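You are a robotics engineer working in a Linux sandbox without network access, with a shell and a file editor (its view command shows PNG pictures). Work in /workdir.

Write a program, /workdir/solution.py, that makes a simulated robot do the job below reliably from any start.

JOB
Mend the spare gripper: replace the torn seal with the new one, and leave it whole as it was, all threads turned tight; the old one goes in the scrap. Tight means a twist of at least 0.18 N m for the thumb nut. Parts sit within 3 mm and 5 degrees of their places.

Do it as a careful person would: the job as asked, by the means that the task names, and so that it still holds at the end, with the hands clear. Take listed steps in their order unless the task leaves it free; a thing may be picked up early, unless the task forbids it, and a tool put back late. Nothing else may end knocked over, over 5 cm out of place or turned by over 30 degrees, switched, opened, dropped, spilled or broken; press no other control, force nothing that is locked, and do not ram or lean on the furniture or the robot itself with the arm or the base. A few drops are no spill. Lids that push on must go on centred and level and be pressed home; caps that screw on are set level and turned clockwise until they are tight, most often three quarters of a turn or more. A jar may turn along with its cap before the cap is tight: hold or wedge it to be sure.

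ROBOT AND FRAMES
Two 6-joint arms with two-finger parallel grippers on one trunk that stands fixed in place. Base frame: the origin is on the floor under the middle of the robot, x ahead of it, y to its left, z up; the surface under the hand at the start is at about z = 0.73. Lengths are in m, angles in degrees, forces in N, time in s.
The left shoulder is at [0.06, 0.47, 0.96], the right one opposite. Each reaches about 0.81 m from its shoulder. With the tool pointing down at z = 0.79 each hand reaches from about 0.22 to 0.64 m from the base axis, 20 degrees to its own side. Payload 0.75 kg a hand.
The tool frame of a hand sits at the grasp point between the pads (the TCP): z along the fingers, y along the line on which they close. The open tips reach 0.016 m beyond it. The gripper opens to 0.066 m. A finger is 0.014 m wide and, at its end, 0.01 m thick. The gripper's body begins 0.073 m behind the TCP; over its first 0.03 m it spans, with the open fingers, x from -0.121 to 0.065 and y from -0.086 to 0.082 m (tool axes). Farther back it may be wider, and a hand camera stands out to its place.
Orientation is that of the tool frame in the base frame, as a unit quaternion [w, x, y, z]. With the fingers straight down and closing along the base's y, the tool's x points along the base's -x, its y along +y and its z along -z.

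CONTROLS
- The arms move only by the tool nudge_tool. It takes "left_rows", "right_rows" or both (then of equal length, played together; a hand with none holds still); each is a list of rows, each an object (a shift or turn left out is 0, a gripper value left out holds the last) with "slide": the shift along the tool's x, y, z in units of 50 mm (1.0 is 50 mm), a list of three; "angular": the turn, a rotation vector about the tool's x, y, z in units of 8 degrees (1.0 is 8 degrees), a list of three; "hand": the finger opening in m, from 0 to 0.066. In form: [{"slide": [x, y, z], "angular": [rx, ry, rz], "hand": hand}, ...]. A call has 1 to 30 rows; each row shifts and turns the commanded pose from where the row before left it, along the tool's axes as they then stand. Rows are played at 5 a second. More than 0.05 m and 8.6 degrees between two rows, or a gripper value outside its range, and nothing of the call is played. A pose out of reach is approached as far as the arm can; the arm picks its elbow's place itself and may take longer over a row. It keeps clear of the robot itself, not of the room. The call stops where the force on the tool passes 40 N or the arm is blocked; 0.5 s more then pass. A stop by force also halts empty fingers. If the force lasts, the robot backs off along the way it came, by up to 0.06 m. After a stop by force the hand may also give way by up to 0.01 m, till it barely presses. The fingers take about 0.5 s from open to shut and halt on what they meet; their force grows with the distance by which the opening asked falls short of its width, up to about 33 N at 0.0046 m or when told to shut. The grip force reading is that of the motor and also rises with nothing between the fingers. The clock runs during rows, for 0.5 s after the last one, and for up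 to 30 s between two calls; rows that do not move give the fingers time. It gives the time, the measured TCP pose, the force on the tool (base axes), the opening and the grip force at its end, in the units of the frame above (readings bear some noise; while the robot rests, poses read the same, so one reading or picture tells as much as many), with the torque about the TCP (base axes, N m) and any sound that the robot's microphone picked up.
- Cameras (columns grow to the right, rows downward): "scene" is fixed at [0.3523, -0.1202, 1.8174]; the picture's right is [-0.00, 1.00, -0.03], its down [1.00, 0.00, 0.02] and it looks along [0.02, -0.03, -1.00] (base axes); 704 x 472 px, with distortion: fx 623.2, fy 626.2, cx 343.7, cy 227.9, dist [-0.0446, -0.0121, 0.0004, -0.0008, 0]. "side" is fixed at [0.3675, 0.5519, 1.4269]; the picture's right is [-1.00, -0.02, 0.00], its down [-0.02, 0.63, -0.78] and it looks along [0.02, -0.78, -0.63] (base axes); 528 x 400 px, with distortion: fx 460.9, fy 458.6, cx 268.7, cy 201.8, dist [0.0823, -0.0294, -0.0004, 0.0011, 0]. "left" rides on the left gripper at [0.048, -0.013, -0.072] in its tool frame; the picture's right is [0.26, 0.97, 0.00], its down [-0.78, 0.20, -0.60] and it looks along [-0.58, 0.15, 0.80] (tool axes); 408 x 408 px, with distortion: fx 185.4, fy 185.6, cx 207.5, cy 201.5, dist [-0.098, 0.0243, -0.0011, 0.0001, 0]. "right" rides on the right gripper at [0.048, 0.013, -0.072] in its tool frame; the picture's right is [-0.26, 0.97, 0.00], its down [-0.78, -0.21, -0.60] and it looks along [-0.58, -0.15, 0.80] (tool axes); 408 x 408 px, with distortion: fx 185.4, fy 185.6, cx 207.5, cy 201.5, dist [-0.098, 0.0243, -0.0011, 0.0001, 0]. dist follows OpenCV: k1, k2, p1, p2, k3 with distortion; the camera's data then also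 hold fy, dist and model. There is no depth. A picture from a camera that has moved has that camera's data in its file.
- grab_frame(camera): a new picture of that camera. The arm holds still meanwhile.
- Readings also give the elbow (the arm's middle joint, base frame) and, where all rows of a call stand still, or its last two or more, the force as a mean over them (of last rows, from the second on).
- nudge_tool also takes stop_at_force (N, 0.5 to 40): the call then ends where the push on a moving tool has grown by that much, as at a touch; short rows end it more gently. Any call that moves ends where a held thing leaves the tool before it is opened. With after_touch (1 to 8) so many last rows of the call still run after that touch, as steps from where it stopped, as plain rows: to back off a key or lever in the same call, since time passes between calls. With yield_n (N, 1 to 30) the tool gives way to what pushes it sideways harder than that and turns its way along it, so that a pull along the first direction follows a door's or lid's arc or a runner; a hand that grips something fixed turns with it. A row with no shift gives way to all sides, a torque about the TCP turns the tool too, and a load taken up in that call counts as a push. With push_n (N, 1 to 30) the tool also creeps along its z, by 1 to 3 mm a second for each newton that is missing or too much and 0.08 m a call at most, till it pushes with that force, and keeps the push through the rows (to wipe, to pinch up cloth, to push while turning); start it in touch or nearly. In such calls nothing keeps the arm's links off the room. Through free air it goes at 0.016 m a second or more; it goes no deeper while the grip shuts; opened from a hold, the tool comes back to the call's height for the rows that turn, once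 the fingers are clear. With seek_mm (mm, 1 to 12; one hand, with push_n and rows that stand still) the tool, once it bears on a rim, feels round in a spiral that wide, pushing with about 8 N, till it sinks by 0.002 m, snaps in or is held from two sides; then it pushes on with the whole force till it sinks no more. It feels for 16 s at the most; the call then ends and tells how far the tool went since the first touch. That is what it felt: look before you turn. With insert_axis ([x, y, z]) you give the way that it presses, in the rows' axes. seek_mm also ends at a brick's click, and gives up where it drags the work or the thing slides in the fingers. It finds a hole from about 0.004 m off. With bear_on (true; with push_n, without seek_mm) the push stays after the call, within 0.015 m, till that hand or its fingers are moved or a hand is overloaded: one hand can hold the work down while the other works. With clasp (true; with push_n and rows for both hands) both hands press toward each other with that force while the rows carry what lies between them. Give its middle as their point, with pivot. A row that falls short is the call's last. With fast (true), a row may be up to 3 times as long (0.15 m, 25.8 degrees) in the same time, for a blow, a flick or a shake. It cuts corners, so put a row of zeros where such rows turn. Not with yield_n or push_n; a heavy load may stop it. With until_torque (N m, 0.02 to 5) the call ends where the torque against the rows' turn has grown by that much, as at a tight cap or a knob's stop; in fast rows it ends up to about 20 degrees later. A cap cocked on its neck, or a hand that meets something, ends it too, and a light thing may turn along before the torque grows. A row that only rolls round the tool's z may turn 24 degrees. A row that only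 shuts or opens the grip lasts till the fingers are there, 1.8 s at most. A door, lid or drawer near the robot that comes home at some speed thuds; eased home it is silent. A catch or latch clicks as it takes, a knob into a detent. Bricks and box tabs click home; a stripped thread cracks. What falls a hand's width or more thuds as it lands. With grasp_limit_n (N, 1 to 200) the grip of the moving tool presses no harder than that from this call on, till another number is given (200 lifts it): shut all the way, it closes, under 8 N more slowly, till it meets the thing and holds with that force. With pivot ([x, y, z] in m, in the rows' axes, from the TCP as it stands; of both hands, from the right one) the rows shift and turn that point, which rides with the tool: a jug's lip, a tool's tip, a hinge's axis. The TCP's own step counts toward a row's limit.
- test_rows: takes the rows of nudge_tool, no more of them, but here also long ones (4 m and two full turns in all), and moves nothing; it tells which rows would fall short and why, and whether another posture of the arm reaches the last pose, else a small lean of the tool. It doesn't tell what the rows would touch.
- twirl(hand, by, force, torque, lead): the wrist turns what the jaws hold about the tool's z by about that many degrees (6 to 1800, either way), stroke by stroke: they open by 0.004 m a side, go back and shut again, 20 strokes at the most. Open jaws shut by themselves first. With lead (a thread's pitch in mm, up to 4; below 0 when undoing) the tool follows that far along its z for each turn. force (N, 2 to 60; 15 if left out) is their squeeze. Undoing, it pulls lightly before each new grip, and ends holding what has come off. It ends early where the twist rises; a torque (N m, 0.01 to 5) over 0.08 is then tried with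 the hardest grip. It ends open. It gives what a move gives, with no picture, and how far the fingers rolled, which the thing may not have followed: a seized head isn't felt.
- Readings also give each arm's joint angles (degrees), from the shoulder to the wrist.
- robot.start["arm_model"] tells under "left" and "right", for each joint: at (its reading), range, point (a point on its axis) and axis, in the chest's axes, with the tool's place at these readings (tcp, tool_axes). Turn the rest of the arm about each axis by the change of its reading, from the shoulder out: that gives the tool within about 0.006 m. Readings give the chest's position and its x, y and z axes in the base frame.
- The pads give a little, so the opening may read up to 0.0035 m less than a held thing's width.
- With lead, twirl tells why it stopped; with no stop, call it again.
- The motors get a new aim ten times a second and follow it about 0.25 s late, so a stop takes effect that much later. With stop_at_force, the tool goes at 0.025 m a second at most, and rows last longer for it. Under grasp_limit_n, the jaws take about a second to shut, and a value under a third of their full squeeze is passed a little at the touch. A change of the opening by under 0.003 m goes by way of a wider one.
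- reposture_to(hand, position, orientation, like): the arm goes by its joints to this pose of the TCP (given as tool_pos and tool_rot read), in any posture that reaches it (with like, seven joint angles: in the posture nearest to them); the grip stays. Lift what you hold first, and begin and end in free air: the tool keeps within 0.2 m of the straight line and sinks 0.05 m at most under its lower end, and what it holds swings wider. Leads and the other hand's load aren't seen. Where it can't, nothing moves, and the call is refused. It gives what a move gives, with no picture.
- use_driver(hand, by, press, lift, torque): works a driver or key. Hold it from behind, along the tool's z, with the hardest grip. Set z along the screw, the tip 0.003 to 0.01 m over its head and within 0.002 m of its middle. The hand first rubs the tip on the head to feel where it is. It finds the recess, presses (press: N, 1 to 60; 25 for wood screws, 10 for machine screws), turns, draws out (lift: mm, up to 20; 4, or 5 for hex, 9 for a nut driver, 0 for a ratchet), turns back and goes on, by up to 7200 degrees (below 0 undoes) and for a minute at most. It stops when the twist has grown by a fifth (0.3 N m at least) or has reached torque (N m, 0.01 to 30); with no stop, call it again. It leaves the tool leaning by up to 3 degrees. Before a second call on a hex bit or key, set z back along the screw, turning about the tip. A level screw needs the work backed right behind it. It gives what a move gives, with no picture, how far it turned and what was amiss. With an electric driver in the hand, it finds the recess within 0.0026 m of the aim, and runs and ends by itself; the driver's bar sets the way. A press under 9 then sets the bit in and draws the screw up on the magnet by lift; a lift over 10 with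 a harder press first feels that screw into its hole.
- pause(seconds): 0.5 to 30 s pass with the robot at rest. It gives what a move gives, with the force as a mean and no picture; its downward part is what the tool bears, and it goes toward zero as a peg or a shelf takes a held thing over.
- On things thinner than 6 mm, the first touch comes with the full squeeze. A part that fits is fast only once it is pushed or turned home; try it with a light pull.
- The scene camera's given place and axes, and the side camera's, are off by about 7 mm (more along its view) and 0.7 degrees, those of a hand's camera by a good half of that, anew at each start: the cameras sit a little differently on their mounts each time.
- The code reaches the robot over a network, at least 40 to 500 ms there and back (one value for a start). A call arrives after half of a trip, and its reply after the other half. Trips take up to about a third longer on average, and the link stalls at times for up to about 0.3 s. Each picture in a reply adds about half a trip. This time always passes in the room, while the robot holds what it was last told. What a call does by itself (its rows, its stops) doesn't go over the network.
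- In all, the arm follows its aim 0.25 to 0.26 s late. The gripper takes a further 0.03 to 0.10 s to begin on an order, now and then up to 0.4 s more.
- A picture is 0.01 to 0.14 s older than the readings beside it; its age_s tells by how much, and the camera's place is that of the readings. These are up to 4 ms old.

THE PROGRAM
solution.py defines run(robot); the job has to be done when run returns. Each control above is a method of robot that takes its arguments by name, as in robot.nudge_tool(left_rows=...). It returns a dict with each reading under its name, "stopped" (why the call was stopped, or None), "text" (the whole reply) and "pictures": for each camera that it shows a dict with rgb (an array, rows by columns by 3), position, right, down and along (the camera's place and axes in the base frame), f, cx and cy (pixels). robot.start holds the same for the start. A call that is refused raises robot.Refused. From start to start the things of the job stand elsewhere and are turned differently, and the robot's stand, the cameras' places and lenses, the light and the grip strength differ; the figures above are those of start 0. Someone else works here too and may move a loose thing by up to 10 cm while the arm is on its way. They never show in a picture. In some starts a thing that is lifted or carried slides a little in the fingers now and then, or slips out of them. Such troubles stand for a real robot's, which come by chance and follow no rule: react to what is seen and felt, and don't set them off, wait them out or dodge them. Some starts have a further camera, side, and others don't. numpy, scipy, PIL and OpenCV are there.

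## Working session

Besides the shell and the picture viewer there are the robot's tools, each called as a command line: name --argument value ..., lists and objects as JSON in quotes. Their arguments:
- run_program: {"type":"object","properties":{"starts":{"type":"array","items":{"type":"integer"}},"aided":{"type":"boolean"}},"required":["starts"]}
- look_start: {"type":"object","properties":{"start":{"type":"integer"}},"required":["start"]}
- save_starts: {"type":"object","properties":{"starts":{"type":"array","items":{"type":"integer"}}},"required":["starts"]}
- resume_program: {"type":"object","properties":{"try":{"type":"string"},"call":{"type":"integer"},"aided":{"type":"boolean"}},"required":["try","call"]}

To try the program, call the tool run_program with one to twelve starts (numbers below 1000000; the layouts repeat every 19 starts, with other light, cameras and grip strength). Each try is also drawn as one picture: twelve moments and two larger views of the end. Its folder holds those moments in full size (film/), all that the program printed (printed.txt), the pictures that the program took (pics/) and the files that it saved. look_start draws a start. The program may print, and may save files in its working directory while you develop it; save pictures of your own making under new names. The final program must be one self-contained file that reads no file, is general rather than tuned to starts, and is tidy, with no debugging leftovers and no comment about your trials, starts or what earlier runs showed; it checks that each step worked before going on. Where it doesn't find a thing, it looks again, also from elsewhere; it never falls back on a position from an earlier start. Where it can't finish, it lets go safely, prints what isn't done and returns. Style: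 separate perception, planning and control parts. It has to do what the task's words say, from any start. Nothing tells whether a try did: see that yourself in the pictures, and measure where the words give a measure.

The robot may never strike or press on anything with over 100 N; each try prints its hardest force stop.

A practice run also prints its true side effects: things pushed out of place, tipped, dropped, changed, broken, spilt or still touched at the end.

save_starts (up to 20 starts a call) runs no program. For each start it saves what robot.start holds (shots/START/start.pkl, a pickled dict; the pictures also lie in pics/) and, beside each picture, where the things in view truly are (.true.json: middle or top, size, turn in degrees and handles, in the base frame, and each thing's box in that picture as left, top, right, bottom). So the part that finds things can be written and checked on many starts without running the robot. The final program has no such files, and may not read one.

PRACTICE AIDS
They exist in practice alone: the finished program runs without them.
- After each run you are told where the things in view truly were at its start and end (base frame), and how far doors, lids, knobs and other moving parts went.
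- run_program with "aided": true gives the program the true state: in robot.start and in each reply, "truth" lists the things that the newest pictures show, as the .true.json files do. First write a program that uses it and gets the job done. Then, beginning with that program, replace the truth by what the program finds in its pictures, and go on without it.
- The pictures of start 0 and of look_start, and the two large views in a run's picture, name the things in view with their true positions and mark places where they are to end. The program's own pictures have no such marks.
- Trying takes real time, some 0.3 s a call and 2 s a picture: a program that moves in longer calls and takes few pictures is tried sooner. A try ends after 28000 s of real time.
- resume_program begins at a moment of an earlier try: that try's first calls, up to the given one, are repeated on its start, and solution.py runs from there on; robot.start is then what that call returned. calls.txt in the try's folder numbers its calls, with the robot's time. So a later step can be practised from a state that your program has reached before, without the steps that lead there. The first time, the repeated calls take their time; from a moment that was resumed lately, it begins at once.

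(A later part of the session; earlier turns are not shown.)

```bash
cd /workdir && cat src/z_job.py
```

```text
# ----------------------------------------------------------------------------
# The job
# ----------------------------------------------------------------------------

class Job:
    """Takes the spare gripper apart, changes its seal and puts it together again."""

    ATTEMPTS = 24

    def __init__(self, robot):
        start, sides = robot.start, ("right", "left")
        chest = pose(start["chest position"], Rotation.from_matrix(np.array(start["chest axes"]).T).as_matrix())
        linkages = {side: Linkage(start["arm_model"][side], chest) for side in sides}
        calibration = Calibration(linkages, {side: linkages[side].angles(reading_pose(start, side)) for side in sides})
        self.robot, self.bench = robot, Bench(calibration)
        self.arms = [Arm(robot, side, linkages[side], calibration) for side in sides]
        self.hands = Hands(self.bench, self.arms)
        bench = self.bench
        self.steps = [*((thing, "table") for thing in (*bench.fingers, *bench.nuts, bench.plate)), (bench.torn, "tray"),
                      *((thing, "seat") for thing in (bench.seal, bench.plate, *bench.nuts, *bench.fingers))]

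    def survey(self):
        """Finds the spare gripper, calibrates both hands on it, finds the tray and the new seal and maps the table."""
        bench, hands, eyes, views = self.bench, self.hands, self.hands.eyes, []
        for arm in self.arms:
            first = View(arm, self.robot.start["pictures"][arm.side])
            arm.glide((home_of(arm), CRUISE), opening=OPEN)
            views.append(arm.look())
            arm.mount = fit_mount(arm, [first, views[-1]])
        for x, y in ((0.33, -0.15), (0.33, 0.15), (0.42, -0.2), (0.42, 0.2), (0.3, 0), (0.4, -0.4), (0.4, 0.4)):
            arm = self.arms[y > 0]
            hands.go_home(self.arms[y <= 0])
            arm.glide((upright((x, y, TABLE + 0.33)) @ FLIP, CRUISE))
            views.append(arm.look())
            if eyes.sight_stand(views[-1]):
                break
        else:
            raise Missing("the spare gripper cannot be found")
        self.arms.sort(key=lambda arm: np.linalg.norm(arm.linkage.shoulder - bench.stand[:3, 3]))
        worker, helper = self.arms
        for arm, aside, height, yaw in ((worker, (-0.02, -0.03), 0.28, 90), (worker, (-0.02, 0.03), 0.28, -90),
                                        (helper, (0, 0), 0.3, 0), (helper, (-0.06, 0.05), 0.26, 25)):
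            view = hands.look_at(arm, bench.stand[:3, 3] + (*aside, 0), height, yaw * DEG)
            if view:
                eyes.sight_stand(view)
                views.append(view)
        for thing in (bench.tray, bench.seal):
            sightings = (eyes.search(view, thing, view.camera[:3, 3], 0.35) for view in views[::-1 if thing.seat is not None else 1])
            T = next((T for T in sightings if T is not None), None)
            if T is None:
                thing.last_seen = bench.stand[:3, 3] + (0, 0.2 if thing is bench.seal else -0.2, 0)
                hands.find(thing)
            else:
                bench.note(thing, T)
        for view in views:
            if view.arm is worker:
                eyes.sight_tray(view)
        T = bench.where(bench.seal)
        bench.note(bench.seal, upright((*T[:2, 3], bench.level + BLOCK_HIGH), yaw_of(T)))
        bench.chart(view.top(bench.level) for view in views)
        reserve_spots(bench, worker, helper)

    def arrived(self, thing, destination):
        if destination == "seat":
            return thing.seated and thing.fast
        if thing.seated:
            return False
        if destination == "tray":
            return self.bench.in_tray(thing) == 1
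        return self.bench.height_of(thing) < 12 * MM and self.bench.in_tray(thing) == 0

    def advance(self, thing, destination):
        """Makes one move toward the destination."""
        hands = self.hands
        plan = plan_move(self.bench, self.arms, thing, destination)
        if plan is None:
            return self.dislodge(thing)
        if destination == "seat" and thing.seated and thing.kind is NUT:
            return hands.tighten(plan)
        hands.take(plan)
        if not plan.final:
            hands.set_down(plan.arm, plan.goal)
        elif destination == "tray":
            hands.scrap(plan.arm, plan.goal)
        else:
            hands.fit(plan.arm, plan.goal)

    def dislodge(self, thing):
        """Makes room round a thing that cannot be taken: pulls off a finger, to push it into the open with."""
        bench = self.bench
        for finger in bench.fingers:
            if finger.seated and finger is not thing:
                self.steps.append((finger, "seat"))
                return self.advance(finger, "table")
        push = plan_push(bench, self.arms, thing)
        if not push:
            bench.lose(thing, bench.where(thing)[:3, 3])
            raise Trouble(f"there is no way to take the {thing.name}")
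        self.hands.push(thing, *push)

    def bring(self, thing, destination):
        """Gets a thing to the table, into the tray or fast on its seat, in as many moves as it takes."""
        trouble = None
        for _ in range(self.ATTEMPTS):
            try:
                if trouble:
                    self.hands.recover(trouble)
                trouble = None
                for wanted in (self.bench.tray, thing):
                    if self.bench.where(wanted) is None:
                        self.hands.find(wanted)
                if self.arrived(thing, destination):
                    return
                self.advance(thing, destination)
            except (Trouble, self.robot.Refused) as error:
                print("trying again:", error)
                trouble = error
        raise Trouble(f"the {thing.name} could not be brought to the {destination}")

    def mend(self):
        self.survey()
        while self.steps:
            self.bring(*self.steps[0])
            self.steps.pop(0)

    def withdraw(self, trouble):
        try:
            self.hands.recover(trouble)
        except (Trouble, self.robot.Refused) as error:
            print(error)
        for arm in self.arms:
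            self.hands.go_home(arm)


def run(robot):
    job, trouble = Job(robot), None
    try:
        job.mend()
    except (Trouble, Missing, robot.Refused) as error:
        trouble = error
        print("stopped:", error)
    job.withdraw(trouble)
    for thing, destination in job.steps:
        print(f"not done: {thing.name} to the {destination}")
```

```bash
cd /workdir && cat src/h_skills.py
```

```text
# ----------------------------------------------------------------------------
# Control: what the hands can do
# ----------------------------------------------------------------------------

CRUISE, CAREFUL, GENTLE = 32 * MM, 9 * MM, 5 * MM       # the tool's way in one row
SAG = 9 * MM                                             # how far a held thing may slide or droop on its way
PRESS = 3 * MM                                           # how far a thing is aimed beyond where it comes to rest
BORNE = 9                                                # N from below, beyond which it surely has
STROKE, NUT_CLEAR = 155 * DEG, 34 * MM                   # half a stroke of the wrist; the jaws' opening between strokes
SNUG, FIRM, TIGHT = 0.12, 0.23, 0.31                     # N m beyond the wrist's own friction


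class Hands:
    """Looks, takes, carries, fits and screws, with one hand over the bench at a time."""

    def __init__(self, bench, arms):
        self.bench, self.arms, self.eyes = bench, arms, Eyes(bench)
        self.headroom = 18 * MM

    def travel(self, arm, goal, opening=None, free=True):
        """Goes to a pose over whatever is in the way."""
        for other in self.arms:
            if other is not arm:
                self.go_home(other)
        self.cross(arm, goal, opening, free)

    def cross(self, arm, goal, opening=None, free=True):
        points = loaded_points(arm, max(arm.width, opening or 0))
        rise, *way = route(arm, goal, Terrain(self.bench), points, self.headroom + (SAG if arm.held else 0))
        if arm.glide((rise, CAREFUL), *((T, CRUISE) for T in way), (goal, CAREFUL), opening=opening, free=free):
            self.headroom += 15 * MM
            self.bench.shun(goal[:3, 3])
            raise Trouble(f"the {arm.side} hand met something on its way")

    def go_home(self, arm):
        if np.linalg.norm(arm.tool[:3, 3] - home_of(arm)[:3, 3]) > 40 * MM:
            self.cross(arm, home_of(arm))

    def look_at(self, arm, target, height, yaw=0.0):
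        """A view of a point from that high over the table, or None if the arm cannot get one."""
        T = viewpoint(arm, target, height, Terrain(self.bench), yaw)
        if T is None:
            return None
        self.travel(arm, T, None if arm.held else OPEN)
        return arm.look()

    def look_past(self, arm, T):
        """A view from beside a pose, so that the held thing does not hide what is under it."""
        self.travel(arm, min((T @ shift(y=side * 60 * MM) for side in (1, -1)), key=lambda T: T[0, 3]))
        return arm.look()

    def find(self, thing):
        """Looks for a thing round where it was last seen, from one place after another."""
        for target, height, yaw, radius in search_pattern(thing.last_seen, self.bench.stand[:3, 3]):
            arm = min([arm for arm in self.arms if arm.held] or self.arms,
                      key=lambda arm: np.linalg.norm(target - arm.linkage.shoulder) + 0.1 * self.arms.index(arm))
            view = self.look_at(arm, target, height, yaw * DEG)
            if view is None:
                continue
            self.eyes.sight_tray(view)
            for leaning in (False, True)[len(thing.tried) > 1:]:
                T = self.eyes.search(view, thing, target, radius, leaning)
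                if T is not None:
                    return self.bench.note(thing, T)
        raise Missing(f"the {thing.name} cannot be found")

    def confirm(self, view, thing):
        if not self.eyes.verify(view, thing):
            raise Trouble(f"the {thing.name} is not where it was")

    def reach(self, plan):
        """Brings the open jaws round a thing; returns the tool's aim."""
        arm, hold, thing = plan.arm, plan.hold, plan.hold.thing
        thing.tried.append(plan.tool)
        self.travel(arm, backed(plan.tool, hover_height(hold)), hold.grasp.opening)
        view = arm.look()
        if not thing.seated:
            self.eyes.sight_tray(view)
        self.confirm(view, thing)
        T = adjusted(self.bench, plan)
        if T is None:
            raise Trouble(f"the {thing.name} lies otherwise than planned")
        above = backed(T, hover_height(hold) - 22 * MM)
        arm.glide((above, CAREFUL))
        arm.settle(above, across=1.8 * MM, height=5 * MM, spin=2 * DEG)
        stopped = arm.glide((T, CAREFUL), free=False)
        if not stopped:
            arm.settle(T, across=2 * MM, height=1.2 * MM, spin=3 * DEG, tries=2, free=False)
        if stopped or gap(arm.tool, T)[2] > 6.5 * MM:
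            raise Trouble(f"the jaws met something on their way to the {thing.name}")
        return T

    def take(self, plan):
        arm, hold, thing = plan.arm, plan.hold, plan.hold.thing
        T = self.reach(plan)
        if thing.kind is NUT and thing.seated:
            resting = self.unscrew(arm, thing)
            hold.T = shift(z=resting[2, 3] - self.bench.where(thing)[2, 3] - hold.T[2, 3]) @ hold.T
        elif abs(arm.grip(0) - hold.grasp.width) < 3 * MM:
            hold.T = shift(*gap(arm.tool, T)[:3] * (1, 0, 1)) @ hold.T
        else:
            raise Trouble(f"the jaws did not close well on the {thing.name}")
        arm.held, thing.tried = hold, []
        self.bench.lose(thing, arm.tool[:3, 3])
        move = way_out(arm, self.bench)
        if move is not None:
            raised = shift(z=7 * MM) @ arm.tool
            arm.glide((raised, GENTLE), (move @ raised, GENTLE), free=False)

    def let_go(self, arm):
        """Opens the jaws without first easing off, backs away and looks at what was left there; returns that view."""
        hold, thing = arm.held, arm.held.thing
        self.bench.note(thing, tidied(thing.kind, arm.tool @ hold.T))
        arm.held = None
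        arm.grip(hold.grasp.release)
        arm.glide((backed(arm.tool, hover_height(hold)), CAREFUL))
        view = arm.look()
        self.confirm(view, thing)
        return view

    def set_down(self, arm, goal):
        T = goal @ inv(arm.held.T)
        self.travel(arm, shift(z=14 * MM) @ T)
        for height in (PRESS / 2, -PRESS):
            if arm.glide((shift(z=height) @ T, GENTLE), free=False) or arm.force[2] > BORNE:
                break
        return self.let_go(arm)

    def scrap(self, arm, goal):
        """Lays the held thing into the tray, after a look past it to see that the tray is still there."""
        bench, hold = self.bench, arm.held
        view = self.look_past(arm, shift(z=70 * MM) @ goal @ inv(hold.T))
        self.eyes.check_hold(view)
        if not self.eyes.verify(view, bench.tray):
            self.find(bench.tray)
        goal, _ = best_goal(arm, hold, arm.tool, tray_goals(bench), Terrain(bench))
        if goal is None:
            raise Trouble(f"the {hold.thing.name} cannot go into the tray as it is held")
        self.confirm(self.set_down(arm, goal), bench.tray)

    def fit(self, arm, goal):
        """Threads the held part on to its posts or studs and lets it go on its seat."""
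        hold, bench, thing = arm.held, self.bench, arm.held.thing
        seat = bench.seat_of(thing)
        seat = min((seat @ alike for alike in thing.kind.alike), key=lambda T: np.linalg.norm(gap(bench.stand @ T, goal)))
        gates = {NUT: [STUD_TOP], FINGER: [POST_TOP]}.get(thing.kind, [POST_TOP, STUD_TOP])

        def tool_at(height):
            return bench.stand @ shift(z=height - seat[2, 3]) @ seat @ inv(hold.T)

        def height():
            return (arm.tool @ hold.T)[2, 3] - bench.level

        def passes(gate, radii):
            T = arm.lifted(tool_at(gate), 3.5 * MM)
            if np.linalg.norm(gap(arm.tool, T)[:3]) > 5 * MM:
                arm.glide((T, GENTLE))
            arm.settle(T, hold.T[:3, 3], across=0.7 * MM, height=2 * MM, spin=0.5 * MM / thing.kind.radius)
            for attempt in range(3):
                depth = height() - gate + (4 + attempt) * MM
                miss = apply(tool_at(gate), hold.T[:3, 3]) - apply(arm.tool, hold.T[:3, 3])
                arm.stir(depth, hold.T[:3, 3], miss[:2], radii[attempt]) if attempt else arm.sink(depth)
                if height() < gate - 2.5 * MM:
                    return True
            return False

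        for again, radii in enumerate((mm(0, 1.5, 3), mm(0, 3, 4.5), mm(0, 3, 6))):
            if again and thing.kind.slab:
                self.eyes.sight_stand(self.look_past(arm, tool_at(gates[0] + 45 * MM)))
            self.travel(arm, tool_at(gates[0] + 22 * MM))
            view = arm.look()
            if not self.eyes.check_hold(view):
                raise Trouble(f"the {thing.name} has shifted in the jaws")
            self.eyes.sight_stand(view)
            if strain(arm, tool_at(seat[2, 3])) == np.inf or tool_at(0)[2, 2] > -np.cos(30 * DEG):
                raise Trouble(f"the {thing.name} sits too crooked in the jaws")
            if all(passes(gate, radii) for gate in gates):
                break
        else:
            raise Trouble(f"the {thing.name} does not go on")
        arm.heard = ""
        if thing.kind is not NUT:
            for beyond in mm(5, 8, 11, 14):
                arm.glide((tool_at(seat[2, 3] - beyond), GENTLE), free=False)
                if clicked(arm) if thing.kind is FINGER else height() < seat[2, 3] + 1.5 * MM:
                    break
        self.let_go(arm)
        thing.fast = thing.seated and (thing.kind is not NUT) and (thing.kind is not FINGER or clicked(arm))

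    def push(self, thing, pusher, start, end):
        """Pushes a thing along, with the jaws or with a finger that is then put back."""
        arm, rake = pusher.arm, pusher.rake
        if rake:
            planned = rake.hold.T[:3, 3]
            self.take(rake)
        self.travel(arm, backed(start, STEP_IN), None if rake else PRONGS)
        view = arm.look()
        self.confirm(view, thing)
        if rake:
            self.eyes.check_hold(view)
            start, end = (T @ shift(*planned - rake.hold.T[:3, 3]) for T in (start, end))
        stroke = end[:3, 3] - start[:3, 3]
        if arm.glide((start, GENTLE), free=False):
            raise Trouble(f"there is no room behind the {thing.name}")
        arm.settle(start, rake.hold.T[:3, 3] if rake else (0, 0, TIP_REACH), 2 * MM, tries=2, spin=3 * DEG, free=False)
        self.bench.lose(thing, self.bench.where(thing)[:3, 3] + stroke)
        clear = shift(*-RUN_UP * unit(stroke)) @ end
        if arm.glide((end, GENTLE), free=False) or arm.glide((clear, GENTLE), (backed(end, STEP_IN), CAREFUL), free=False):
            raise Trouble(f"the {thing.name} cannot be pushed that way")
        if rake:
            self.set_down(arm, rake.goal)

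    def regrip(self, arm, nut, roll):
        """Opens the jaws a little, rolls the wrist back and takes the nut again."""
        arm.relax(NUT_CLEAR)
        over = (self.bench.stand @ nut.seat)[:3, 3]
        T = arm.tool
        T[:3, 3] = *over[:2], np.clip(T[2, 3], over[2] + 20 * MM, over[2] + 24 * MM)
        arm.settle(T, across=2.5 * MM, height=1.5 * MM, tries=2, free=False)
        arm.roll(roll - arm.q[5])
        if abs(arm.grip(0) - 2 * NUT_RADIUS) > 3.5 * MM:
            raise Trouble("the jaws did not close well on the thumb nut")

    def unscrew(self, arm, nut):
        """Turns a nut back till it follows a light pull; returns the tool's pose from before that pull."""
        for _ in range(20):
            self.regrip(arm, nut, STROKE)
            arm.roll(-2 * STROKE)
            nut.turned -= STROKE - arm.q[5]
            if nut.turned < -0.05 * NUT_THREAD:
                nut.fast, nut.turned, before = False, 0.0, arm.tool
                arm.sink(-8 * MM)
                if arm.tool[2, 3] - before[2, 3] > 2 * MM:
                    return before
        raise Trouble("a thumb nut does not come off")

    def screw_down(self, arm, nut):
        """Turns a nut on till it is tight; one that binds too soon is turned back and started anew."""
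        idle = []
        for _ in range(20):
            self.regrip(arm, nut, -STROKE)
            while arm.q[5] < STROKE - 15 * DEG:
                before = arm.q[5]
                stopped = arm.roll(min(STROKE - before, 200 * DEG), 8 * DEG, until_torque=SNUG)
                nut.turned += arm.q[5] - before
                if not stopped:
                    idle.append(arm.twist)
                elif self.draws_tight(arm, np.clip(np.median(idle), 0.03, 0.1) if idle else 0.1):
                    if nut.turned < 0.7 * NUT_THREAD:
                        arm.glide((self.unscrew(arm, nut), GENTLE), free=False)
                    return
        raise Trouble("a thumb nut does not get tight")

    @staticmethod
    def draws_tight(arm, friction):
        """Turns on in small steps; true if the twist grows to the full, or if the jaws slip round at nearly that."""
        peak = 0
        for count in range(20):
            arm.roll(3 * DEG)
            twist = arm.twist - friction
            peak = max(peak, twist)
            if twist > TIGHT or (peak > FIRM and twist < peak - SNUG):
                return True
            if arm.q[5] > STROKE + 8 * DEG or (count > 2 and twist < SNUG / 2):
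                break
        return False

    def tighten(self, plan):
        arm, nut = plan.arm, plan.hold.thing
        self.reach(plan)
        self.screw_down(arm, nut)
        arm.relax(NUT_CLEAR)
        arm.glide((backed(arm.tool, hover_height(plan.hold)), CAREFUL))
        if not nut.turned:
            raise Trouble("a thumb nut did not start straight")
        nut.fast = True
        self.eyes.sight_stand(arm.look())

    def recover(self, trouble):
        """After a step that failed: puts down what is still held and backs away with open jaws."""
        for arm in self.arms:
            hold = arm.held
            if hold and not isinstance(trouble, Slipped):
                arm.relax()
                terrain, kind = Terrain(self.bench), hold.thing.kind
                for rest in kind.rests:
                    goals = table_goals(self.bench, hold.thing, self.arms[0], arm, terrain, rest, arm.tool[:3, 3])
                    goal, _ = best_goal(arm, hold, arm.tool, goals, terrain)
                    if goal is not None:
                        return self.set_down(arm, goal)
                room = terrain.clearance(arm.tool, loaded_points(arm, arm.width))
                arm.glide((shift(z=-max(room, 0)) @ arm.tool, CAREFUL), free=False)
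            if hold:
                self.bench.lose(hold.thing, arm.tool[:3, 3])
                arm.held = None
            if Terrain(self.bench).clearance(arm.tool, hand_points(arm.width)) < 15 * MM or hold:
                arm.relax(min(OPEN, max(arm.width, 20 * MM) + 10 * MM))
                arm.glide((backed(arm.tool, 40 * MM), CAREFUL), free=False)


def clicked(arm):
    """Whether a catch was heard to take, and not to come undone since."""
    return arm.heard.rfind("snap") > arm.heard.rfind("pop")
```

```bash
cd /workdir && cat src/d_world.py src/d_zeyes.py
```

```text
# ----------------------------------------------------------------------------
# Perception: what lies where on the bench
# ----------------------------------------------------------------------------

CELL = TopView.CELL
MAP_LOW, MAP_HIGH = np.array([0.1, -0.8]), np.array([0.8, 0.8])
MAP_SHAPE = tuple(np.ceil((MAP_HIGH - MAP_LOW) / CELL - 1e-6).astype(int))


def cells(points):
    """Rows and columns of the bench's map under the points."""
    index = np.round((points[..., :2] - MAP_LOW) / CELL).astype(int)
    return np.clip(index[..., 0], 0, MAP_SHAPE[0] - 1), np.clip(index[..., 1], 0, MAP_SHAPE[1] - 1)


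def map_pixels(points):
    return ((points[:, :2] - MAP_LOW) / CELL)[:, ::-1]


def paint(image, pixels, value, margin):
    """Fills the hull of the pixels, grown by the margin."""
    angles = np.arange(8) * np.pi / 4
    grown = np.clip(pixels, -3000, 3000)[:, None] + margin / CELL * np.c_[np.cos(angles), np.sin(angles)]
    cv2.fillConvexPoly(image, cv2.convexHull(np.round(16 * grown.reshape(-1, 2)).astype(np.int32)), value, shift=4)


def covers(corners, point):
    """Whether a convex piece, seen from above, covers a point."""
    return cv2.pointPolygonTest(cv2.convexHull(np.float32(corners[:, :2])), tuple(point[:2]), False) >= 0


class Thing:
    """A loose thing or a part of the spare gripper. `loose` is its pose in the spare gripper's frame, if it is
    known to lie off its seat."""

    def __init__(self, name, kind, seat=None, seated=False):
        self.name, self.kind, self.seat = name, kind, seat
        self.seated = self.fast = seated
        self.turned = NUT_THREAD * (kind is NUT)
        self.loose = self.last_seen = self.spot = None
        self.tried = []


class Bench:
    """The spare gripper, the loose things and the bare table between them."""

    def __init__(self, calibration):
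        self.calibration = calibration
        ends = (1, -1)
        self.fingers = [Thing("finger", FINGER, upright((0, end * POST_Y, PLATE_TOP + MM), (end < 0) * np.pi), True)
                        for end in ends]
        self.nuts = [Thing("thumb nut", NUT, shift(0, end * STUD_Y, PLATE_TOP), True) for end in ends]
        self.plate = Thing("cover plate", PLATE, shift(z=BODY_TOP + SEAL_THICK), True)
        self.torn = Thing("torn seal", TORN_SEAL, shift(z=BODY_TOP), True)
        self.seal = Thing("new seal", NEW_SEAL, shift(z=BODY_TOP))
        self.tray = Thing("scrap tray", TRAY)
        self.things = [*self.fingers, *self.nuts, self.plate, self.torn, self.seal, self.tray]
        self.block = None
        self.seen, self.plain, self.bare, self.inland = np.zeros((4, *MAP_SHAPE), bool)
        self.strange = np.zeros(MAP_SHAPE, np.float32)

    @property
    def stand(self):
        return self.calibration.stand()

    @property
    def level(self):
        return self.stand[2, 3]

    def seat_of(self, thing):
        """Where a part sits on the spare gripper; a nut that is not screwed down sits on the stud's tip."""
        return shift(z=NUT_TRAVEL * (thing.kind is NUT and not thing.fast)) @ thing.seat

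    def where(self, thing):
        """A thing's pose in the base frame, or None if it is not known."""
        T = self.seat_of(thing) if thing.seated else thing.loose
        return None if T is None else self.stand @ T

    def note(self, thing, T):
        """Takes in where a thing was seen."""
        thing.seated = thing.seat is not None and self.sits(thing, T)
        T = shift(z=self.level - T[2, 3]) @ T if thing is self.tray else T
        thing.loose, thing.last_seen = None if thing.seated else inv(self.stand) @ T, T[:3, 3]
        thing.fast &= thing.seated
        if thing is self.seal and tilt_of(T) < 3 * DEG and abs(T[2, 3] - self.level - BLOCK_HIGH) < 6 * MM:
            self.block = upright((*thing.loose[:2, 3], 0), yaw_of(thing.loose))

    def lose(self, thing, near):
        thing.seated = thing.fast = False
        thing.loose, thing.last_seen, thing.turned = None, near, 0.0

    def sits(self, thing, T):
        """Whether a part at this pose is on its seat."""
        off, kind = inv(self.stand @ self.seat_of(thing)) @ T, thing.kind
        miss = min(np.linalg.norm(apply(off @ alike, kind.hull) - kind.hull, axis=1).max() for alike in kind.alike)
        return miss < (5 if kind.slab else 8) * MM

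    def taken(self, thing, T):
        """Whether a pose is that of the thing's twin, or lies deep in something that is not part of the job."""
        middle = apply(T, thing.kind.middle)
        twins = [self.where(other) for other in self.things if other.kind is thing.kind and other is not thing]
        return self.strange[cells(middle)] > 0.06 or any(
            np.linalg.norm(apply(twin, thing.kind.middle) - middle) < 18 * MM for twin in twins if twin is not None)

    def ground(self, point, without):
        """The level of whatever lies next under a point."""
        tray = [] if self.tray.loose is None else [apply(self.where(self.tray), TRAY_BOTTOM)]
        return max([self.level] + [corners[:, 2].max() for corners in self.solids(without) + tray
                                   if corners[:, 2].max() < point[2] and covers(corners, point)])

    def height_of(self, thing):
        """How far a thing's lowest point is over the table."""
        return apply(self.where(thing), thing.kind.hull)[:, 2].min() - self.level

    def in_tray(self, thing):
        """The share of a thing's corners that lie within the tray's walls."""
        corners = apply(inv(self.where(self.tray)) @ self.where(thing), thing.kind.hull)
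        return np.mean(np.all(np.abs(corners[:, :2]) < TRAY.hull.max(0)[:2] + 2 * MM, 1))

    def assembly(self, without=None):
        """The shape of the spare gripper as it is now."""
        shape = Shape().include(STAND)
        for thing in self.things:
            if thing.seated and thing is not without:
                shape.include(thing.kind.shape, self.seat_of(thing))
        return shape.done()

    def solids(self, without=None):
        """The corners, in the base frame, of each convex piece of what is known to stand on the table."""
        placed = [(self.stand, STAND.corners), (None if self.block is None else self.stand @ self.block, BLOCK)]
        placed += [(self.where(thing), thing.kind.body) for thing in self.things if thing is not without]
        return [apply(T, corners) for T, body in placed if T is not None for corners in body]

    def outlines(self):
        return [*self.solids(), apply(self.where(self.tray), TRAY.hull)]

    def add_view(self, top):
        """Notes where a picture shows the bare table, and where it shows something that is not known."""
        light, colour = top.lab[..., 0], np.hypot(top.lab[..., 1], top.lab[..., 2])
        steep = np.sqrt(np.sum(top.dx ** 2 + top.dy ** 2, 2))
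        near = top.valid & (top.grain < 4.5 * MM)
        known = np.zeros(MAP_SHAPE, np.uint8)
        for corners in self.outlines():
            paint(known, top.project(apply(inv(top.camera), corners)), 1, 12 * MM)
        robot = cv2.dilate(cv2.morphologyEx(np.uint8(light < 36), cv2.MORPH_OPEN, disc(3)), disc(5))
        plain = cv2.erode(np.uint8(near & (light > 40) & (colour < 9) & (steep < 1.6)), disc(2))
        _, labels, stats, _ = cv2.connectedComponentsWithStats(cv2.morphologyEx(plain, cv2.MORPH_OPEN, disc(7)))
        wide = stats[:, cv2.CC_STAT_AREA] * CELL ** 2 > 0.09 ** 2
        self.plain |= cv2.dilate(np.uint8(wide[labels] & (labels > 0)), disc(2)) > 0
        self.seen |= cv2.erode(np.uint8(near), disc(3)).astype(bool) & (known == 0) & (robot == 0)
        labels = cv2.connectedComponents(np.uint8(self.plain | (known > 0)))[1]
        self.bare |= self.plain & (labels == np.bincount(labels[self.plain], minlength=1).argmax())

    def chart(self, tops):
        """Maps the table. Right beside the known things it is taken to be bare, though they hide or shade it."""
        for top in tops:
            self.add_view(top)
        self.strange = self.strange_heights()
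        inland, beside = np.zeros((2, *MAP_SHAPE), np.uint8)
        if self.bare.any():
            paint(inland, np.argwhere(self.bare)[::7, ::-1], 1, 0)
        for corners in self.outlines():
            paint(beside, map_pixels(corners), 1, 35 * MM)
        self.inland = cv2.erode(inland, disc(15 * MM / CELL)) > 0
        self.bare |= self.inland & (beside > 0) & (self.strange == 0)

    def shun(self, point):
        """Nothing is to be put down near this point any more."""
        near = np.zeros(MAP_SHAPE, np.uint8)
        paint(near, map_pixels(point[None]), 1, 20 * MM)
        self.bare &= near == 0

    def strange_heights(self):
        """Heights for whatever else covers the table, taken to rise steeply from where the bare table ends."""
        strange = cv2.morphologyEx(np.uint8(self.seen & ~self.bare), cv2.MORPH_OPEN, disc(8))
        strange = cv2.morphologyEx(strange, cv2.MORPH_CLOSE, disc(25)) & ~self.bare
        depth = cv2.distanceTransform(cv2.dilate(strange, disc(3)), cv2.DIST_L2, 5)
        large = cv2.morphologyEx(strange, cv2.MORPH_OPEN, np.ones((35, 35), np.uint8))
        run = np.cumsum(large, 0, np.float32)
        behind = run - np.maximum.accumulate(np.where(large, 0, run), 0)
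        return np.minimum(2.2 * CELL * np.maximum(depth, behind), 0.28)


# ----------------------------------------------------------------------------
# Perception: reading the hands' pictures
# ----------------------------------------------------------------------------

class View:
    """A hand camera's picture, with the arm's angles and the jaws that stand in its way."""

    def __init__(self, arm, data):
        self.arm, self.picture = arm, Picture(data)
        self.q = arm.linkage.angles(self.picture.reported @ inv(arm.given_mount))
        self.jaws = jaws_shape(arm.width)

    @property
    def camera(self):
        return self.arm.calibration.true_tool(self.arm.side, self.q) @ self.arm.mount

    def top(self, level, low=MAP_LOW, high=MAP_HIGH):
        return TopView(self.picture, self.camera, level, low, high)

    def hand(self, with_load=True):
        """What of the hand and its load is in the way, for fit_shape."""
        tool, held = inv(self.arm.mount), self.arm.held
        return [(self.jaws, tool, 1.5 * MM)] + ([(held.thing.kind.shape, tool @ held.T, 2 * MM)] if held and with_load else [])


def refit(picture, shape, T, covariance, blockers, rounds=2):
    """Fits a shape in rounds of shrinking doubt."""
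    fit = None
    for k in range(rounds):
        fit = fit_shape(picture, shape, T, covariance / 3 ** k, blockers)
        if fit is None:
            return None
        T = fit.T
    return fit


def about(point, covariance):
    """A pose covariance whose turns are about a point."""
    return adjoint(shift(*point)) @ covariance @ adjoint(shift(*point)).T


def fit_mount(arm, views):
    """Where the hand's camera truly sits, from the outline of the jaws in its pictures."""
    given = inv(arm.given_mount)
    covariance = adjoint(arm.given_mount) @ spread((3, 3, 6), 0.3) @ adjoint(arm.given_mount).T
    twists = []
    for view in views:
        rough = [fit_shape(view.picture, view.jaws, shift(*offset) @ given, covariance / 2)
                 for offset in lattice(mm(-3.5, 3.5), mm(-3.5, 3.5), mm(-14, -7, 0, 7, 14))]
        fit = max((polish(view.picture, view.jaws, fit.T, given, np.linalg.inv(covariance), ()) for fit in rough),
                  key=lambda fit: fit.score)
        if fit.match > 0.8:
            twists.append(gap(given, fit.T))
    return inv(given @ step(np.mean(twists, 0))) if twists else arm.given_mount


def tiles_round(centre, radius, level, half=40 * MM):
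    steps = np.arange(-np.ceil(radius / half / 2 - 0.5), radius / half / 2 + 0.5) * 2 * half
    return [((centre[0] + x, centre[1] + y, level), half) for x in steps for y in steps
            if np.hypot(x, y) < radius + half and MAP_LOW[0] + 0.05 < centre[0] + x < MAP_HIGH[0]]


def coloured_tiles(top, tiles, colour, height, reach):
    """The tiles near which the picture has the colour, for something that high over them."""
    pixels = np.argwhere(colour(top.lab) & top.valid)[::3, ::-1]
    kept = []
    for centre, half in tiles:
        middle = apply(inv(top.camera), np.add(centre, (0, 0, height)))
        size = (half + reach) * top.K[0, 0] / max(middle[2], 0.02)
        if np.sum(np.abs(pixels - top.project(middle)).max(1) < size) > 6:
            kept.append((centre, half))
    return kept


def distinct(poses, middle, count):
    """The first few poses that differ from each other."""
    kept = []
    for T in poses:
        if len(kept) < count and all(np.linalg.norm(apply(T, middle) - apply(other, middle)) > 12 * MM or
                                     np.abs(np.abs(np.diag(T.T @ other)[:3]) - 1).max() > 0.05 or
                                     T[:3, 2] @ other[:3, 2] < 0 for other in kept):
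            kept.append(T)
    return kept


class Eyes:
    """Keeps the bench and the arms' calibration up to date from the hands' pictures."""

    GOOD, SURE, FEWEST = 0.6, 0.7, 18

    def __init__(self, bench):
        self.bench, self.calibration = bench, bench.calibration
        self.found_stand = False

    def sight_stand(self, view, without=None):
        """Takes the spare gripper as a landmark, if the picture shows it well."""
        arm, shape = view.arm, self.bench.assembly(without)
        if not arm.sightings:
            fit = self.sweep_for_stand(view, shape)
        else:
            T, covariance = self.calibration.expect(arm.side, view.q, arm.mount)
            fit = refit(view.picture, shape, T, covariance, view.hand(), 1 + (arm.sightings < 4))
        if fit is None or fit.match < self.GOOD or fit.count < (70 if arm.sightings else 200):
            return False
        if not self.found_stand:
            T = view.camera @ fit.T
            self.calibration.place_stand(upright((*T[:2, 3], TABLE), yaw_of(T)))
            self.found_stand = True
        self.calibration.update(arm.side, view.q, arm.mount, fit)
        arm.sightings += 1
        return True

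    def sweep_for_stand(self, view, shape):
        if self.found_stand:
            tiles = tiles_round(self.bench.stand[:2, 3], 0.08, TABLE)
            yaws = yaw_of(self.bench.stand) + np.arange(-12, 13, 6) * DEG
        else:
            tiles, yaws = tiles_round(view.camera[:2, 3], 0.36, TABLE), np.arange(-90, 90, 6) * DEG
        top = view.top(TABLE)
        tiles = coloured_tiles(top, tiles, is_brass if self.bench.nuts[0].seated else is_pale, PLATE_TOP, STUD_Y)
        poses = sweep(top, shape, [turn(z=yaw) for yaw in yaws], tiles, 3 * MM)
        covariance = about((0, 0, PLATE_TOP), spread((7, 7, 12), 4))
        fits = [refit(view.picture, shape, inv(view.camera) @ T, covariance, view.hand())
                for T in distinct(poses, (0, 0, 0), 4)]
        return max(filter(None, fits), key=lambda fit: fit.score, default=None)

    def blockers(self, view, thing):
        stand = inv(view.camera) @ self.bench.stand
        others = [(other.kind.shape, stand @ other.loose, -1 * MM) for other in self.bench.things
                  if other is not thing and other.loose is not None and other.kind is not TRAY]
        return [*view.hand(), (self.bench.assembly(thing), stand, -1 * MM), *others]

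    def shows(self, view, thing):
        """Whether enough of a thing would be in sight to tell that it is where it is thought to be."""
        T = inv(view.camera) @ self.bench.where(thing)
        return Outline(view.picture, thing.kind.shape, T, self.blockers(view, thing)).weight.sum() > 1.2 * self.FEWEST

    def believable(self, view, kind, fit, blockers, fewest, match):
        """Whether enough of a thing's edges were found, and its colour lies between them."""
        if fit is None or fit.match < match or fit.count < fewest:
            return False
        seen = apply(fit.T, kind.skin)
        seen = seen[view.picture.inside(view.picture.project(seen))]
        for shape, place, margin in blockers:
            seen = seen[~shape.hides(inv(place)[:3, 3], apply(inv(place), seen), margin)]
        return len(seen) > 1 and kind.colour(view.picture.sample(view.picture.lab, view.picture.project(seen))).mean() > 0.5

    def best_of(self, view, thing, poses, covariance, fewest=FEWEST, match=GOOD):
        """The thing's pose, fitted from whichever of the poses the picture bears out best, or None."""
        blockers, kind = self.blockers(view, thing), thing.kind
        fits = [refit(view.picture, kind.shape, inv(view.camera) @ T, about(kind.middle, covariance), blockers)
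                for T in poses]
        fits = [fit for fit in fits if self.believable(view, kind, fit, blockers, fewest, match) and
                not self.bench.taken(thing, view.camera @ fit.T)]
        if not fits:
            return None
        T = tidied(kind, view.camera @ max(fits, key=lambda fit: fit.score).T)
        return T if kind.slab else self.rested(view, thing, T)

    def rested(self, view, thing, T):
        """A small thing's bearing is seen better than its distance: moves it along the sight on to what it lies on."""
        bench, kind = self.bench, thing.kind
        sight, lowest = apply(T, kind.middle) - view.camera[:3, 3], apply(T, kind.hull)[:, 2].min()
        doubt = (25 if kind is NUT else 10) * MM
        slant = sight[:2] / sight[2] * min(1.0, (np.linalg.norm(sight) * sight[2] / 0.007) ** 2)

        def at(level):
            return shift(*slant * (level - lowest), level - lowest) @ T if abs(level - lowest) < doubt else T

        moved = at((bench.stand @ bench.seat_of(thing))[2, 3])
        if bench.sits(thing, moved):
            return moved
        moved = T
        for _ in range(2):
            moved = at(bench.ground((*apply(moved, kind.middle)[:2], lowest + doubt / 2), thing))
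        return moved

    def locate(self, view, thing):
        """The pose of a thing that lies within a few millimetres of where it is thought to be, or None."""
        T = self.bench.where(thing)
        from_above = unit(view.camera[:3, 3] - T[:3, 3])[2] > 0.5
        poses = [T, T @ NUT_REVERSED] if thing.kind is NUT and not thing.seated and from_above else [T]
        return self.best_of(view, thing, poses, spread(4, (1.5, 1.5, 4)))

    def verify(self, view, thing):
        """Notes where exactly a thing lies; false if the view shows that it is not about where it was."""
        if self.bench.height_of(thing) > BODY_UNDER:
            self.sight_stand(view)
        if thing.fast:
            return True
        T = self.locate(view, thing)
        if T is not None:
            self.bench.note(thing, T)
        elif self.shows(view, thing):
            self.bench.lose(thing, self.bench.where(thing)[:3, 3])
            return False
        return True

    def search(self, view, thing, centre, radius, leaning=False):
        """The pose of a thing that lies anywhere within the radius, on the table or on the spare gripper, or None."""
        bench, kind = self.bench, thing.kind
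        reach = radius + 0.22
        top = view.top(bench.level, np.maximum(centre[:2] - reach, MAP_LOW - 0.1), centre[:2] + reach)
        tiles = tiles_round(centre, radius, bench.level + (7 * MM if kind is NEW_SEAL else 0))
        if thing.last_seen is not None and kind is not TRAY:
            heights = [POST_TOP] if kind.slab else [PLATE_TOP]
            tiles += [(apply(bench.stand, (0, y, z)), 36 * MM) for y in (-40 * MM, 40 * MM) for z in heights]
        tiles = coloured_tiles(top, tiles, kind.colour, 10 * MM, 10 * MM)
        poses = [] if thing.seat is None else [bench.stand @ bench.seat_of(thing)]
        for rest in kind.rests + (kind.leans if leaning else []):
            turns = kind.turned(rest)
            found = (T for T in sweep(top, kind.shape, turns, tiles, 3 * MM) if not bench.taken(thing, T))
            for T in distinct(found, kind.middle, 4 if rest is kind.rests[0] else 2):
                spot = apply(T, kind.middle) - apply(rest, kind.middle)
                poses += [shift(*spot) @ turned for turned in turns] if kind is NUT else [T]
        return self.best_of(view, thing, poses, spread((4, 4, 7), 8 if leaning else (2, 2, 4)),
                            20 if kind is NUT else min(0.2 * len(kind.shape.point), 70), self.GOOD if kind.slab else self.SURE)

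    def sight_tray(self, view):
        """Notes more exactly where the tray stands, if the picture was taken near it."""
        tray = self.bench.tray
        T = self.bench.where(tray)
        if T is not None and np.linalg.norm((view.camera - T)[:2, 3]) < 0.2:
            T = self.search(view, tray, T[:3, 3], 0.03)
            if T is not None:
                self.bench.note(tray, T)

    def check_hold(self, view):
        """Finds how the held thing sits between the jaws."""
        arm, hold = view.arm, view.arm.held
        kind = hold.thing.kind
        for covariance in (spread((1.5, 1.5, 3), 1.5), spread((4, 4, 6), 7)):
            fit = refit(view.picture, kind.shape, inv(arm.mount) @ hold.T, covariance, view.hand(False), 1)
            if fit and fit.match > self.GOOD:
                T = arm.mount @ fit.T
                straight = kind is NUT and T[:3, 2] @ hold.T[:3, 2] > np.cos(5 * DEG)
                hold.T = pose(T[:3, 3], hold.T[:3, :3]) if straight else T
                return True
        return False


def tidied(kind, T):
    """The pose set upright if it nearly is. A nut may also lie flat or on its rim, and has its x level."""
    R, axis = T[:3, :3], T[:3, 2]
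    if kind is NUT:
        plumb, level = abs(axis[2]) > np.cos(24 * DEG), abs(axis[2]) < np.sin(24 * DEG)
        axis = unit(axis * (not plumb, not plumb, not level))
        across = np.array([1.0, 0, 0]) if plumb else unit(np.cross((0, 0, 1), axis))
        R = np.c_[across, np.cross(axis, across), axis]
    elif tilt_of(T) < (2 if kind.slab else 14) * DEG or kind is TRAY:
        R = rot((0, 0, yaw_of(T)))
    return pose(apply(T, kind.middle) - R @ kind.middle, R)
```

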